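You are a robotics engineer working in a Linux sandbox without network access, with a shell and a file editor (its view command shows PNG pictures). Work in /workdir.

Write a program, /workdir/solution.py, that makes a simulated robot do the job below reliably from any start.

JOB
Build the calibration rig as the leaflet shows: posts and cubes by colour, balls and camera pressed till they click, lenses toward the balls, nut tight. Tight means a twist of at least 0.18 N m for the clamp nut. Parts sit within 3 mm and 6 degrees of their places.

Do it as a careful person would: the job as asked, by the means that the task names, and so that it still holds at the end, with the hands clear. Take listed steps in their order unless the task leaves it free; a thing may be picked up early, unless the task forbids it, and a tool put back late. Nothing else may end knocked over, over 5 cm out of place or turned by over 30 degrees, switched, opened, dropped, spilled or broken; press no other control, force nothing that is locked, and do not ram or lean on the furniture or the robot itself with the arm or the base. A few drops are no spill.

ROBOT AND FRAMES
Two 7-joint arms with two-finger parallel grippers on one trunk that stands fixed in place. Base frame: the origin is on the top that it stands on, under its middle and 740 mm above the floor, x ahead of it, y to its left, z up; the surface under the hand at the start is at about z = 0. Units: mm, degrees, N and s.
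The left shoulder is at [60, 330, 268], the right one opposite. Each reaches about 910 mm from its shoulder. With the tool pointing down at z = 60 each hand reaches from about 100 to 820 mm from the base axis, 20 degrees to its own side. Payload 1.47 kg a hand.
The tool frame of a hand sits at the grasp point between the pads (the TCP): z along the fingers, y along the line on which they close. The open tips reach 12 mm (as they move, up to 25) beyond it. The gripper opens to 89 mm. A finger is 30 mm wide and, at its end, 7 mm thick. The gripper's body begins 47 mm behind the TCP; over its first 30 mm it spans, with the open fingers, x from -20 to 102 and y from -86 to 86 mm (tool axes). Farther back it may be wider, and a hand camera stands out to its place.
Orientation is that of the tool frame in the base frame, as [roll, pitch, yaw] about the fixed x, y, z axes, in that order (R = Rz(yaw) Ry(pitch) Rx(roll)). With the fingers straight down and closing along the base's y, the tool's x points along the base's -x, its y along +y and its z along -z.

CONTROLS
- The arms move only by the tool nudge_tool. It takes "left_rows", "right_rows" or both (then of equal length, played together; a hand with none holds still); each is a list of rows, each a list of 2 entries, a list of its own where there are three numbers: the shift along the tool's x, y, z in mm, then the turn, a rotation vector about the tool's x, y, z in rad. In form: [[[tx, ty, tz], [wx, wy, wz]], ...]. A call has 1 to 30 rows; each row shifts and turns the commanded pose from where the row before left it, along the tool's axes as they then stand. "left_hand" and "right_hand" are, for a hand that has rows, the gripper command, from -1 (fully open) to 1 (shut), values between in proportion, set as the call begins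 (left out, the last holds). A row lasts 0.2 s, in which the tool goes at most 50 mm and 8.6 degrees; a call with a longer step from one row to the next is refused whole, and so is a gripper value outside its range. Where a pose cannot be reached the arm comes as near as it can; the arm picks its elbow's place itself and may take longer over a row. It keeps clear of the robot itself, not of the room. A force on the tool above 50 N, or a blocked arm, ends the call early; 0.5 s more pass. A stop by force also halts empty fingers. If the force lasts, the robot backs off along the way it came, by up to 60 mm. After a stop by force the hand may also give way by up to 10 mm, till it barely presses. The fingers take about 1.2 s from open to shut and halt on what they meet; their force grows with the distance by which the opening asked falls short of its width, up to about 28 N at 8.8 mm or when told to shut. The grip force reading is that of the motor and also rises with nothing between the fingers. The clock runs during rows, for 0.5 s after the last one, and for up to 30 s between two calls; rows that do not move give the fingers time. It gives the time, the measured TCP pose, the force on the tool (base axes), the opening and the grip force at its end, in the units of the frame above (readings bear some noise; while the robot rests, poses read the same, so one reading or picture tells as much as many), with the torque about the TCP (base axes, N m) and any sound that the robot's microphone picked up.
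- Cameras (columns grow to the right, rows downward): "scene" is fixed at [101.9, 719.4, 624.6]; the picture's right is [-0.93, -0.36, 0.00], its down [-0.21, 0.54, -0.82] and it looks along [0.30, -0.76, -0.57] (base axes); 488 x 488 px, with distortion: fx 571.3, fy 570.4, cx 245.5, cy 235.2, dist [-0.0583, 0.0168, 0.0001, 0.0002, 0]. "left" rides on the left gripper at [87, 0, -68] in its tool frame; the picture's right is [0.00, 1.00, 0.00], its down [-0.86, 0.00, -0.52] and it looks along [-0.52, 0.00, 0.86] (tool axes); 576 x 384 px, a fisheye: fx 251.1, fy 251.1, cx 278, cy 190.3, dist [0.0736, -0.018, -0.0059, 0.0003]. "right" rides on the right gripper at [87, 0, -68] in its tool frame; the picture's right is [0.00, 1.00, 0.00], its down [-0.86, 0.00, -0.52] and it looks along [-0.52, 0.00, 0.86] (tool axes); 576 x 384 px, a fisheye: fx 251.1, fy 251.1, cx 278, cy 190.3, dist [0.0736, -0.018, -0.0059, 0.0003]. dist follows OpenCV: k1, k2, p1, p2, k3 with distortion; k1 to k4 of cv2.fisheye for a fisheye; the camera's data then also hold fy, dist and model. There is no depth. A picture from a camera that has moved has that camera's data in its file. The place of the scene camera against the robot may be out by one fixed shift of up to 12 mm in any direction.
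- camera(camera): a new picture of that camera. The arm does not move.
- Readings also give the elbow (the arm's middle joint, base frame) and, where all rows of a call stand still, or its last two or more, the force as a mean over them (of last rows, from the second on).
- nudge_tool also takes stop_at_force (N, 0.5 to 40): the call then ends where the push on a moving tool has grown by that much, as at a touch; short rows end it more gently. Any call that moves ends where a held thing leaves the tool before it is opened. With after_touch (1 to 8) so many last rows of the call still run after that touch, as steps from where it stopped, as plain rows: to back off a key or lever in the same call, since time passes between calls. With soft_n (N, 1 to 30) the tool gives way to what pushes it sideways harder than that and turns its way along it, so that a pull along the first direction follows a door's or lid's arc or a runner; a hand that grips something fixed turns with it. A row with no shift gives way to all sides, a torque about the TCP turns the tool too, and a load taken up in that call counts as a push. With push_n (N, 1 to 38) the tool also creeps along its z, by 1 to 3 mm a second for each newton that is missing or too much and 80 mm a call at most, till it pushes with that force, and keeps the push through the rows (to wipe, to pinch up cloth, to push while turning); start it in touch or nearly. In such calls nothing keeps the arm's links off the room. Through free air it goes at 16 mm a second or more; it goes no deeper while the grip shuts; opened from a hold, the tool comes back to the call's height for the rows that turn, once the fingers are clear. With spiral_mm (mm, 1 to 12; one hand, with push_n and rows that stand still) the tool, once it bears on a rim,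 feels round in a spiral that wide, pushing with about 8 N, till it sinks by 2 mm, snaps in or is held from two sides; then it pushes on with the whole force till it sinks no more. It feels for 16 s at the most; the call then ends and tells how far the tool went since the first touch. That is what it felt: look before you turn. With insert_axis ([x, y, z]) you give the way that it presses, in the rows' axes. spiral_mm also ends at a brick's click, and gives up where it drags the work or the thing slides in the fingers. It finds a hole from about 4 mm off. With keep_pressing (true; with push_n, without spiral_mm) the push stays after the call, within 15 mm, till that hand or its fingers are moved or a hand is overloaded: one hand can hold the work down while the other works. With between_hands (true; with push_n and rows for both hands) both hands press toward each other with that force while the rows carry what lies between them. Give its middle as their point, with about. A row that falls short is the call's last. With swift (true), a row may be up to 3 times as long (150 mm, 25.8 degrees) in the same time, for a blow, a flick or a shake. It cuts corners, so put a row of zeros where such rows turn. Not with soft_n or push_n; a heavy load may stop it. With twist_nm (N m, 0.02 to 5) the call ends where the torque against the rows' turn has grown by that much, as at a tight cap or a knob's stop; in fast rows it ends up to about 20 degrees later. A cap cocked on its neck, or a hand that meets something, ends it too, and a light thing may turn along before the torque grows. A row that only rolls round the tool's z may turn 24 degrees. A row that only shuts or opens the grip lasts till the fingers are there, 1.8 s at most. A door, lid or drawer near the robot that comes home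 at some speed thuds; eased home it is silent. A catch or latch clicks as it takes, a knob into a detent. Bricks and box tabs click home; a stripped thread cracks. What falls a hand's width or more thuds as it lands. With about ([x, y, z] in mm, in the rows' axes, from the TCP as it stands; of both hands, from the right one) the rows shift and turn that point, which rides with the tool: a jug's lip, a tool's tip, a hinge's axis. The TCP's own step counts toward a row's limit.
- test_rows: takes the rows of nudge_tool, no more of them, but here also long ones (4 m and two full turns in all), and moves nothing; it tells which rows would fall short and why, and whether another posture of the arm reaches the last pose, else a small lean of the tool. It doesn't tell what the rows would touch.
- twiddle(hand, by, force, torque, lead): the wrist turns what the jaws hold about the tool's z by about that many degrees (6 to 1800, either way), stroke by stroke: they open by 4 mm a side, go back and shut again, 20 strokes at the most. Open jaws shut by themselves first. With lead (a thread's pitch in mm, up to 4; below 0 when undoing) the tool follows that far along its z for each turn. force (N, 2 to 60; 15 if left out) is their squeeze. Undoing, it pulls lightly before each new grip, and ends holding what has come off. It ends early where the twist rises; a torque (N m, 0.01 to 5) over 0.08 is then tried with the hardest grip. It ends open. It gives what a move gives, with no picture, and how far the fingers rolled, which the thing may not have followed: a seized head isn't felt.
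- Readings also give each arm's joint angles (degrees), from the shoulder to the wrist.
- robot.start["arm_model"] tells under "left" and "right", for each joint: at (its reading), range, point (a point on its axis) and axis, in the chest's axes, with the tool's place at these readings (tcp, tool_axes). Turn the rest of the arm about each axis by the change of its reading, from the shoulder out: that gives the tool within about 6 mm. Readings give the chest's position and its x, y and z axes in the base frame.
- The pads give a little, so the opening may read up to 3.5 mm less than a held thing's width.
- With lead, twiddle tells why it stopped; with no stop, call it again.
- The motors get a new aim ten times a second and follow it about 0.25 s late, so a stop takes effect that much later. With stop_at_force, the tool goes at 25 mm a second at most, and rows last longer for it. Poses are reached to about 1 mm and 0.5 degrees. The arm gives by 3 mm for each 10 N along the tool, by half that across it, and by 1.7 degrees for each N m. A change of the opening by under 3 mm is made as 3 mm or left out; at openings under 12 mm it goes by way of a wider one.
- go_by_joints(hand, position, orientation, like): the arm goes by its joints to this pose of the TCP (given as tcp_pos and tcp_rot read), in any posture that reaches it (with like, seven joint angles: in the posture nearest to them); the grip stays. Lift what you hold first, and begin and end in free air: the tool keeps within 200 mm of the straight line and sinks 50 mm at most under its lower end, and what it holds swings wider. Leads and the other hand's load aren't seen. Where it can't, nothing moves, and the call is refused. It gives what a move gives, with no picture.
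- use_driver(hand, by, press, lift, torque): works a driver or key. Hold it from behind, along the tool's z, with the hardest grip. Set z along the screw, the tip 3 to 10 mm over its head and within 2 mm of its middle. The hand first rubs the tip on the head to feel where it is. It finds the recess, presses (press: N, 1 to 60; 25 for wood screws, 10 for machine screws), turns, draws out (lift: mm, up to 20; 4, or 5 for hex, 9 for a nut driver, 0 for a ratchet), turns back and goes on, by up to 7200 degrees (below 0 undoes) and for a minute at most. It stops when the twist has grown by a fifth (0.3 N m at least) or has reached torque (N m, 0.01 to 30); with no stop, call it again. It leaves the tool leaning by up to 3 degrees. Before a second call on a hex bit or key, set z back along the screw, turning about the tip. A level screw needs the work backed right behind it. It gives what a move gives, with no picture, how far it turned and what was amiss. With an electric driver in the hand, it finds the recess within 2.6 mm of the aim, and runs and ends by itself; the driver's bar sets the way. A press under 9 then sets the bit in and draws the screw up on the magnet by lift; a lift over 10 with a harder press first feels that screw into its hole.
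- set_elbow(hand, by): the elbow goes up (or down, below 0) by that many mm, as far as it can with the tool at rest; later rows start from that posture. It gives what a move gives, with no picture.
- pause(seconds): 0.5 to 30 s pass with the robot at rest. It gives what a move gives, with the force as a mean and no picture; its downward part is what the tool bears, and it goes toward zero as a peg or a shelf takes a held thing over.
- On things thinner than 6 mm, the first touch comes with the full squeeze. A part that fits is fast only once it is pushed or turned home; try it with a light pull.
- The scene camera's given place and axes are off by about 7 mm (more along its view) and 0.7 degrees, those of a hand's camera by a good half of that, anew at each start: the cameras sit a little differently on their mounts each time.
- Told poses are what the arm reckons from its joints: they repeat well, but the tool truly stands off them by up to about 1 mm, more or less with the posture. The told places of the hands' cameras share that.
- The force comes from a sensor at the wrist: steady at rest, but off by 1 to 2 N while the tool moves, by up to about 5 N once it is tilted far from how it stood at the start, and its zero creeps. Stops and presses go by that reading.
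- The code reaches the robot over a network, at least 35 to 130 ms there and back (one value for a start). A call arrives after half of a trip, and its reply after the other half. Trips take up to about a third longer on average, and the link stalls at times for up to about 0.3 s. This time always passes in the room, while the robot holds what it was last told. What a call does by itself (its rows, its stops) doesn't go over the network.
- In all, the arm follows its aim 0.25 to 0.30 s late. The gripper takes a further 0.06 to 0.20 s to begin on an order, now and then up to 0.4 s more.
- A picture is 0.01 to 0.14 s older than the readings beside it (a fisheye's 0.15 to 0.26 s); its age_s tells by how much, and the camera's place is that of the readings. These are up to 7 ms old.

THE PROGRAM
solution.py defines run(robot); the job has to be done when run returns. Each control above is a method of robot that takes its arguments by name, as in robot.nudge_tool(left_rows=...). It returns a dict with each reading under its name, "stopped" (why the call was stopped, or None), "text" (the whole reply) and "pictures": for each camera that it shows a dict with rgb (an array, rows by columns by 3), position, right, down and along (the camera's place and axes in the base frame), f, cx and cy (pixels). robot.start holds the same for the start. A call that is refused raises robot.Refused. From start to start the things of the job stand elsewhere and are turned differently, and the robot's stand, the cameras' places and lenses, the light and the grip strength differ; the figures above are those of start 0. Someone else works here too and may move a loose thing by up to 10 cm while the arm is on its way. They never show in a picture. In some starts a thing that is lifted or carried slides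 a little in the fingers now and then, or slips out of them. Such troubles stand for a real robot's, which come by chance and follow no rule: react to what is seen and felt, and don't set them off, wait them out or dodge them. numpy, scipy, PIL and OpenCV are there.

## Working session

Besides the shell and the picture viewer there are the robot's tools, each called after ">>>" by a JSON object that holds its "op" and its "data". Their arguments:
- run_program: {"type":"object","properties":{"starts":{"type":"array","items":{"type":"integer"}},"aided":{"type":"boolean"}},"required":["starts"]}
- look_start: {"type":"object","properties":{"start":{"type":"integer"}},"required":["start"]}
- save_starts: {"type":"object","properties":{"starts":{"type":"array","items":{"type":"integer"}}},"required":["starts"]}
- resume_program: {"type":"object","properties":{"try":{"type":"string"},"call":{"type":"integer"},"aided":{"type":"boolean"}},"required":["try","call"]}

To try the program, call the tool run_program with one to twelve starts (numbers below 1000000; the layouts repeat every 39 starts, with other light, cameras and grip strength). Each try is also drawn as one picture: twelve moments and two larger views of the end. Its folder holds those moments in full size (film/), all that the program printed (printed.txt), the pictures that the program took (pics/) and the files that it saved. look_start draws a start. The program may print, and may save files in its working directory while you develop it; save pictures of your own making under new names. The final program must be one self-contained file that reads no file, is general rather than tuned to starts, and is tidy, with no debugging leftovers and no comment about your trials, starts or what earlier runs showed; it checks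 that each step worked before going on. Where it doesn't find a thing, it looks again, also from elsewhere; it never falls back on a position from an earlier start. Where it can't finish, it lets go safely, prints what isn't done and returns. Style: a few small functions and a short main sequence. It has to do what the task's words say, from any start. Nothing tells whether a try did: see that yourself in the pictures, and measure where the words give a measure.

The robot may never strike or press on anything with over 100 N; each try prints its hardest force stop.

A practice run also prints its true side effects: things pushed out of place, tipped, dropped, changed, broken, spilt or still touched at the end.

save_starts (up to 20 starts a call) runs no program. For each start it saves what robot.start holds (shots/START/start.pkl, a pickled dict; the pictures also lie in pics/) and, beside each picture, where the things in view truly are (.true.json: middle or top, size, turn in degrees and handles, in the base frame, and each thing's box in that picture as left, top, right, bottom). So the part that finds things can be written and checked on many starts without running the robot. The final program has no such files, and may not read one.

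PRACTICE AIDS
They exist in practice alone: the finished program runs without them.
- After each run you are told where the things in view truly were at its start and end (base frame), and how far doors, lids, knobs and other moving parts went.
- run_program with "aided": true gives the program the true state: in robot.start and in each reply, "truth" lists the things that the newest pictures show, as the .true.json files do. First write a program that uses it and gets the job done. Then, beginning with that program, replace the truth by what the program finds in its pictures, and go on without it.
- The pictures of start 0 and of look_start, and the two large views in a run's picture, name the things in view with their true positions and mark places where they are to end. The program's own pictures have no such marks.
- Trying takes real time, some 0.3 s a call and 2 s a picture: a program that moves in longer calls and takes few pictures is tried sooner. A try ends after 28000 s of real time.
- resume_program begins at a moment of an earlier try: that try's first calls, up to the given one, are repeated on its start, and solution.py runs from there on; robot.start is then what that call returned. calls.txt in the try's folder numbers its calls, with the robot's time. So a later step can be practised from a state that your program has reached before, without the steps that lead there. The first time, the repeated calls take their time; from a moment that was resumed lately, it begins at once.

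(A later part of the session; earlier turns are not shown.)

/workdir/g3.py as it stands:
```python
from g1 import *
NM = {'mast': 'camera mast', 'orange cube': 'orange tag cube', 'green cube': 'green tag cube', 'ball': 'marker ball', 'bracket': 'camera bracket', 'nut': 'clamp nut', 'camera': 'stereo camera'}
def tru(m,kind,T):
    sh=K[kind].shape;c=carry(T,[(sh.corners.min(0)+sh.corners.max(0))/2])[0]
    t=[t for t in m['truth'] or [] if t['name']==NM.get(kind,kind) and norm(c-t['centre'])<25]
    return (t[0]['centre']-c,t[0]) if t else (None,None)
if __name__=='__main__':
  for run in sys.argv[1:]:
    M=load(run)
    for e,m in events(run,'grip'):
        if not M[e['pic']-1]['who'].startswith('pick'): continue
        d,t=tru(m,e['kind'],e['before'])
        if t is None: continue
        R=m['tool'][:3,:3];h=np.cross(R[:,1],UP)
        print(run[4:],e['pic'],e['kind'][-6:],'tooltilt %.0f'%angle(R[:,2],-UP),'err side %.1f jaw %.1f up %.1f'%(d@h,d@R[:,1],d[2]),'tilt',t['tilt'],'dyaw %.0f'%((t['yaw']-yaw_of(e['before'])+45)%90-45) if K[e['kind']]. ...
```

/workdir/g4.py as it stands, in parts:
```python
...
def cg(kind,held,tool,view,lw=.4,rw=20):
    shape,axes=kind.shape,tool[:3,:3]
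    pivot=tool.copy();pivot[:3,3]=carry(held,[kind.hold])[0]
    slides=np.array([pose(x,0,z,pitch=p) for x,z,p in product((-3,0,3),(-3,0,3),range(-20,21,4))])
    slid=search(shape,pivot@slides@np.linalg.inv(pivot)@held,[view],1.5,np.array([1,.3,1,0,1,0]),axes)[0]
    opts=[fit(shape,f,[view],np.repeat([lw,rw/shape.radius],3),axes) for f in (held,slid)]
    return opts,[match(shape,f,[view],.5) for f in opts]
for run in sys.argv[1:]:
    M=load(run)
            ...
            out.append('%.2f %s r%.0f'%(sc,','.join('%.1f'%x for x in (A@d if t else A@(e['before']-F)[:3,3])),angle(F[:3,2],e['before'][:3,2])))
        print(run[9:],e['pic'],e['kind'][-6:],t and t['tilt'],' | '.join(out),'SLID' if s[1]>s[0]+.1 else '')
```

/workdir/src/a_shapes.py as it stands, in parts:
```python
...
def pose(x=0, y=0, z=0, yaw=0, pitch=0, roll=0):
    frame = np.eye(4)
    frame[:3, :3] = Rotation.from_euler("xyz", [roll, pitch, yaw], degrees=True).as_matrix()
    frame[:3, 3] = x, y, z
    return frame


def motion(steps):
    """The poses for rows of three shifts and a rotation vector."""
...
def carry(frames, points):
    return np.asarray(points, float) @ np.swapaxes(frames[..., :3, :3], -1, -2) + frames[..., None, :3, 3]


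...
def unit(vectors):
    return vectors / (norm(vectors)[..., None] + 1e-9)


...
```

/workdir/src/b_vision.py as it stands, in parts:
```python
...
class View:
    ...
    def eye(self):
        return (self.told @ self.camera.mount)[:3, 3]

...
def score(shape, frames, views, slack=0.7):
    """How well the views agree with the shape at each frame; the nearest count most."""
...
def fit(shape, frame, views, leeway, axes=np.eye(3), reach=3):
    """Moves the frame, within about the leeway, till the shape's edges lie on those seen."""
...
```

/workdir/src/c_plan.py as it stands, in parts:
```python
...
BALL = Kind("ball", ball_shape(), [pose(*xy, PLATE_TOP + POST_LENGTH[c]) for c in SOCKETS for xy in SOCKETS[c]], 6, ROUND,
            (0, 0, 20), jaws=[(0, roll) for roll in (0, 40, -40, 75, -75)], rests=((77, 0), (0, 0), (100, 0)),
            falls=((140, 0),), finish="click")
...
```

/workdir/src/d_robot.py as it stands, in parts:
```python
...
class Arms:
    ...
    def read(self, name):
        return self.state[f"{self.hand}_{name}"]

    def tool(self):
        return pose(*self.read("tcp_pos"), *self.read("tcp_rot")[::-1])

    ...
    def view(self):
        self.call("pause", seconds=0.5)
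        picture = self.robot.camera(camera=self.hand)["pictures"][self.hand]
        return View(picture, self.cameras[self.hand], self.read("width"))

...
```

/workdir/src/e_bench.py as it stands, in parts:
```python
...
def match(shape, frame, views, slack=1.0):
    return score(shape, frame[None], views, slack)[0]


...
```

```bash
cd /workdir && python - <<'E'
s=open('g4.py').read()
i=s.index('def cg');j=s.index('for run in')
s=s[:i]+'''def cg(kind,held,tool,view):
    shape,jaw=kind.shape,tool[:3,1]
    leeway = np.repeat([0.4, 15 / shape.radius], 3)
    h0=held = fit(shape, held, [view], leeway)
    pivot = carry(held, [kind.hold])[0]
    sideways = unit(np.cross(jaw, view.eye() - pivot))
    shifts, turns = np.array(list(product(np.arange(-8, 8.1, 0.5), range(-20, 21) if kind is not BALL else [0]))).T
    slid = pose(*pivot) @ motion(np.hstack([shifts[:, None] * sideways, turns[:, None] * jaw])) @ pose(*-pivot) @ held
    merit = score(shape, slid, [view], 0.5)+score(shape, slid, [view], 1) - 0.02*abs(shifts) - 0.05*abs(turns)**.5
    held = fit(shape, slid[merit.argmax()], [view], leeway)
    return [h0,held],[match(shape,f,[view],.5) for f in (h0,held)]
'''+s[j:]
s=s.replace("' | '.join(out),'SLID' if s[1]>s[0]+.1 else ''","' | '.join(out[::2])")
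open('g4.py','w').write(s)
E
OMP_NUM_THREADS=1 python g4.py 015_start0 015_start3
```

```text
0 19 mast 1 0.29 0.0,-0.6,-0.0 r0 | 0.35 -0.4,-0.6,0.1 r1
0 28 e cube 92 0.32 3.7,0.7,-1.6 r0 | 0.37 3.0,0.6,-0.8 r2
0 35 e cube 0 0.41 -0.9,0.1,0.5 r0 | 0.43 0.3,0.2,0.3 r1
0 95 e post 1 0.51 0.4,0.1,0.7 r0 | 0.59 0.0,0.0,0.1 r0
0 113 w post 10 0.26 -4.9,-0.2,2.0 r0 | 0.46 -2.3,-0.5,1.9 r8
0 118 w post 1 0.40 -0.2,0.6,2.0 r0 | 0.47 -0.7,0.3,1.6 r0
0 123 d post 0 0.44 -0.7,0.4,1.7 r0 | 0.45 -1.0,-0.0,1.7 r1
0 128 d post 0 0.23 0.3,-0.1,1.9 r0 | 0.47 -0.5,-0.6,1.0 r0
0 133 ball 5 0.37 -0.4,-0.4,-0.2 r0 | 0.42 0.1,-0.3,-0.7 r0
0 140 ball 1 0.36 -0.1,0.1,-0.4 r0 | 0.46 0.7,-0.3,-0.1 r0
0 150 ball None 0.12 0.0,0.0,0.0 r0 | 0.49 0.3,-0.2,-0.9 r0
0 158 ball None -0.07 0.0,0.0,0.0 r0 | 0.20 0.2,-0.1,-0.9 r0
0 178 ball 1 0.03 -1.7,0.4,0.9 r0 | 0.47 -0.4,0.1,0.5 r0
0 186 ball 1 0.39 0.2,0.6,-1.1 r0 | 0.39 0.6,0.5,-1.0 r0
0 193 ball 1 0.34 0.4,-0.2,-0.9 r0 | 0.39 0.2,-0.2,-1.4 r0
0 198 ball 10 0.26 0.2,-1.3,0.2 r0 | 0.35 -0.3,-1.1,-0.1 r0
0 203 ball 0 0.10 -0.3,0.2,-0.0 r0 | 0.31 0.8,-0.1,0.2 r0
0 210 ball 63 -0.12 3.1,-0.2,2.6 r0 | -0.06 3.9,-0.2,3.0 r0
0 223 ball 58 -0.02 -2.2,0.8,3.0 r0 | 0.15 -2.9,0.4,1.9 r0
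0 233 ball 2 0.16 1.2,0.4,1.1 r0 | 0.38 1.4,0.3,0.3 r0
0 243 ball 1 0.47 0.7,-0.3,-0.7 r0 | 0.46 1.0,-0.4,-0.5 r0
0 254 ball 1 0.09 -1.2,0.0,-1.0 r0 | 0.43 -0.2,-0.4,-1.2 r0
0 262 ball 0 0.32 0.9,-0.3,-1.3 r0 | 0.38 0.9,-0.6,-1.0 r0
0 273 ball 1 -0.13 -2.1,-0.4,0.1 r0 | 0.50 -0.4,-0.9,-0.1 r0
3 19 mast 0 0.38 0.7,-0.3,-0.1 r0 | 0.46 -0.7,-0.3,-0.4 r0
3 30 mast 0 0.33 1.0,0.3,0.3 r0 | 0.45 -0.2,0.3,0.4 r0
3 143 e post 1 0.57 -0.7,-0.5,0.6 r0 | 0.60 -1.0,-1.0,0.6 r0
3 148 e post 0 0.48 -0.2,-0.0,0.9 r0 | 0.52 -0.8,-0.4,0.6 r0
3 153 w post 0 0.49 -0.7,-0.0,0.3 r0 | 0.53 -0.4,0.0,0.6 r1
3 158 w post 0 0.56 -1.1,-0.1,0.3 r0 | 0.54 -1.3,0.1,0.4 r1
3 163 d post 0 0.47 -1.2,0.0,0.6 r0 | 0.53 -1.4,-0.2,0.8 r1
3 168 d post 0 0.31 -0.1,0.6,1.4 r0 | 0.48 -0.7,0.7,0.8 r1
3 173 ball None 0.44 0.0,0.0,0.0 r0 | 0.51 -0.1,-0.4,-0.3 r0
3 181 ball 2 -0.09 -2.8,-0.2,-0.6 r0 | 0.51 -0.4,-0.1,-0.9 r0
3 186 ball 1 0.25 -0.3,0.6,-1.7 r0 | 0.45 1.0,0.4,-1.5 r1
3 191 ball 1 0.01 -0.3,0.0,-1.5 r0 | 0.51 1.0,0.1,-0.7 r1
3 201 ball 2 0.48 2.6,0.0,0.2 r0 | 0.53 2.5,-0.4,0.1 r0
3 209 ball 1 0.23 -1.8,0.2,1.6 r0 | 0.29 -0.6,-0.3,1.1 r0
3 214 ball 1 0.11 -1.6,0.5,0.2 r0 | 0.32 -0.5,0.6,-0.1 r0
3 221 ball 4 0.07 -0.5,0.2,0.1 r0 | 0.61 0.1,-0.3,-0.8 r0
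3 226 racket 0 0.74 -0.2,0.3,-1.5 r0 | 0.77 -0.7,0.3,-1.2 r0
3 237 racket 1 0.45 -0.4,-0.0,-0.6 r0 | 0.68 -0.5,0.6,0.0 r0
3 264 nut None 0.57 0.0,0.0,0.0 r0 | 0.54 0.2,0.3,0.3 r1
3 297 nut None 0.38 0.0,0.0,0.0 r0 | 0.52 -0.6,0.4,-0.3 r0
3 330 nut None 0.50 0.0,0.0,0.0 r0 | 0.61 -0.3,0.5,-0.2 r1
3 363 nut None 0.64 0.0,0.0,0.0 r0 | 0.57 -0.1,0.3,0.2 r1
3 393 camera None 0.26 0.0,0.0,0.0 r0 | 0.43 -1.4,-0.2,0.8 r0
3 414 camera None 0.09 0.0,0.0,0.0 r0 | 0.47 -0.7,0.4,-0.1 r3
3 450 camera None 0.24 0.0,0.0,0.0 r0 | 0.24 -0.6,-0.3,0.5 r1
```

```bash
cd /workdir && for s in 3 18; do grep -B3 'INSERT ball True' runs/015_start$s/log.txt | grep '#' | sed -E 's/ +/ /g; s/, /,/g; s/J \[[^]]*\]//; s/<deliver//; s/STOP stopped in row [0-9]+ \((left|right) hand\): the force on the tool changed by as much as was asked/STOP/' | awk '{$1="";$4="";$5="";$7="";print}' | cut -c1-150 | head -14; done
```

```text
 #944 move<click_home<insert   [496.4,-186.4,86.4]  F [-0.7,1.2,3.2] w 24.8
 #945 move<click_home<insert   [497.4,-186.2,86.0]  F [-0.8,0.9,8.8] w 24.8
 #946 move<click_home<insert   [497.1,-186.5,85.1]  F [-3.8,0.9,12.7] w 24.8 heard: snap
 #996 move<click_home<insert   [402.7,-51.9,86.2]  F [-0.8,0.9,6.5] w 24.8
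 #997 move<click_home<insert   [403.4,-51.5,85.9]  F [-1.2,0.9,10.8] w 24.8
 #998 move<click_home<insert   [403.4,-50.5,84.8]  F [-1.9,0.3,15.6] w 24.8 heard: snap
 #1022 move<insert   [513.0,-28.9,111.3]  F [-0.4,1.0,0.5] w 24.3 STOP; the
 #1023 move<click_home<insert   [512.6,-29.0,111.1]  F [-0.7,1.3,2.9] w 24.3
 #1024 move<click_home<insert   [512.4,-29.0,109.9]  F [-2.3,0.6,6.5] w 24.3 heard: snap
 #1145 move<insert   [397.2,-82.8,107.0]  F [-0.4,0.5,1.7] w 24.8 STOP; the
 #1146 move<click_home<insert   [397.6,-82.7,106.7]  F [-0.4,0.5,5.3] w 24.8
 #1147 move<click_home<insert   [397.6,-82.2,105.5]  F [-1.3,0.2,10.7] w 24.8 heard: snap
 #1202 move<click_home<insert   [498.0,-88.1,131.2]  F [0.3,1.0,14.1] w 24.8
 #1203 move<click_home<insert   [499.0,-87.4,131.3]  F [-0.1,0.9,16.7] w 24.8
 #1372 move<click_home<insert   [519.4,-90.5,81.6]  F [-0.2,0.0,8.6] w 24.8
 #1373 move<click_home<insert   [520.1,-90.5,81.0]  F [-0.5,-0.2,11.9] w 24.8
 #1374 move<click_home<insert   [520.1,-89.8,80.5]  F [-2.5,-1.2,17.1] w 24.8 heard: snap
 #1406 move<click_home<insert   [401.3,56.3,90.6]  F [-0.1,0.8,3.4] w 24.5
 #1407 move<click_home<insert   [402.0,55.9,90.0]  F [-0.7,1.4,8.2] w 24.5
 #1408 move<click_home<insert   [403.4,55.7,89.1]  F [-1.2,1.9,12.5] w 24.5 heard: snap
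 #1436 move<insert   [516.4,67.6,109.8]  F [0.2,0.9,-0.4] w 24.5 STOP; the c
 #1437 move<click_home<insert   [517.0,67.5,109.6]  F [-0.1,1.0,2.2] w 24.5
 #1438 move<click_home<insert   [517.6,67.6,108.4]  F [-0.7,1.6,6.0] w 24.5 heard: snap
 #1468 move<insert   [409.6,-31.1,106.9]  F [0.1,0.6,3.5] w 24.8 STOP; the
 #1469 move<click_home<insert   [409.6,-31.0,106.2]  F [0.0,0.8,6.7] w 24.8
 #1470 move<click_home<insert   [409.0,-30.5,105.4]  F [-1.9,0.7,10.4] w 24.8 heard: snap
 #1500 move<insert   [520.3,-19.7,127.3]  F [0.3,0.6,2.7] w 24.8 STOP; the
 #1501 move<click_home<insert   [520.4,-19.9,126.8]  F [0.2,0.4,6.3] w 24.8
```

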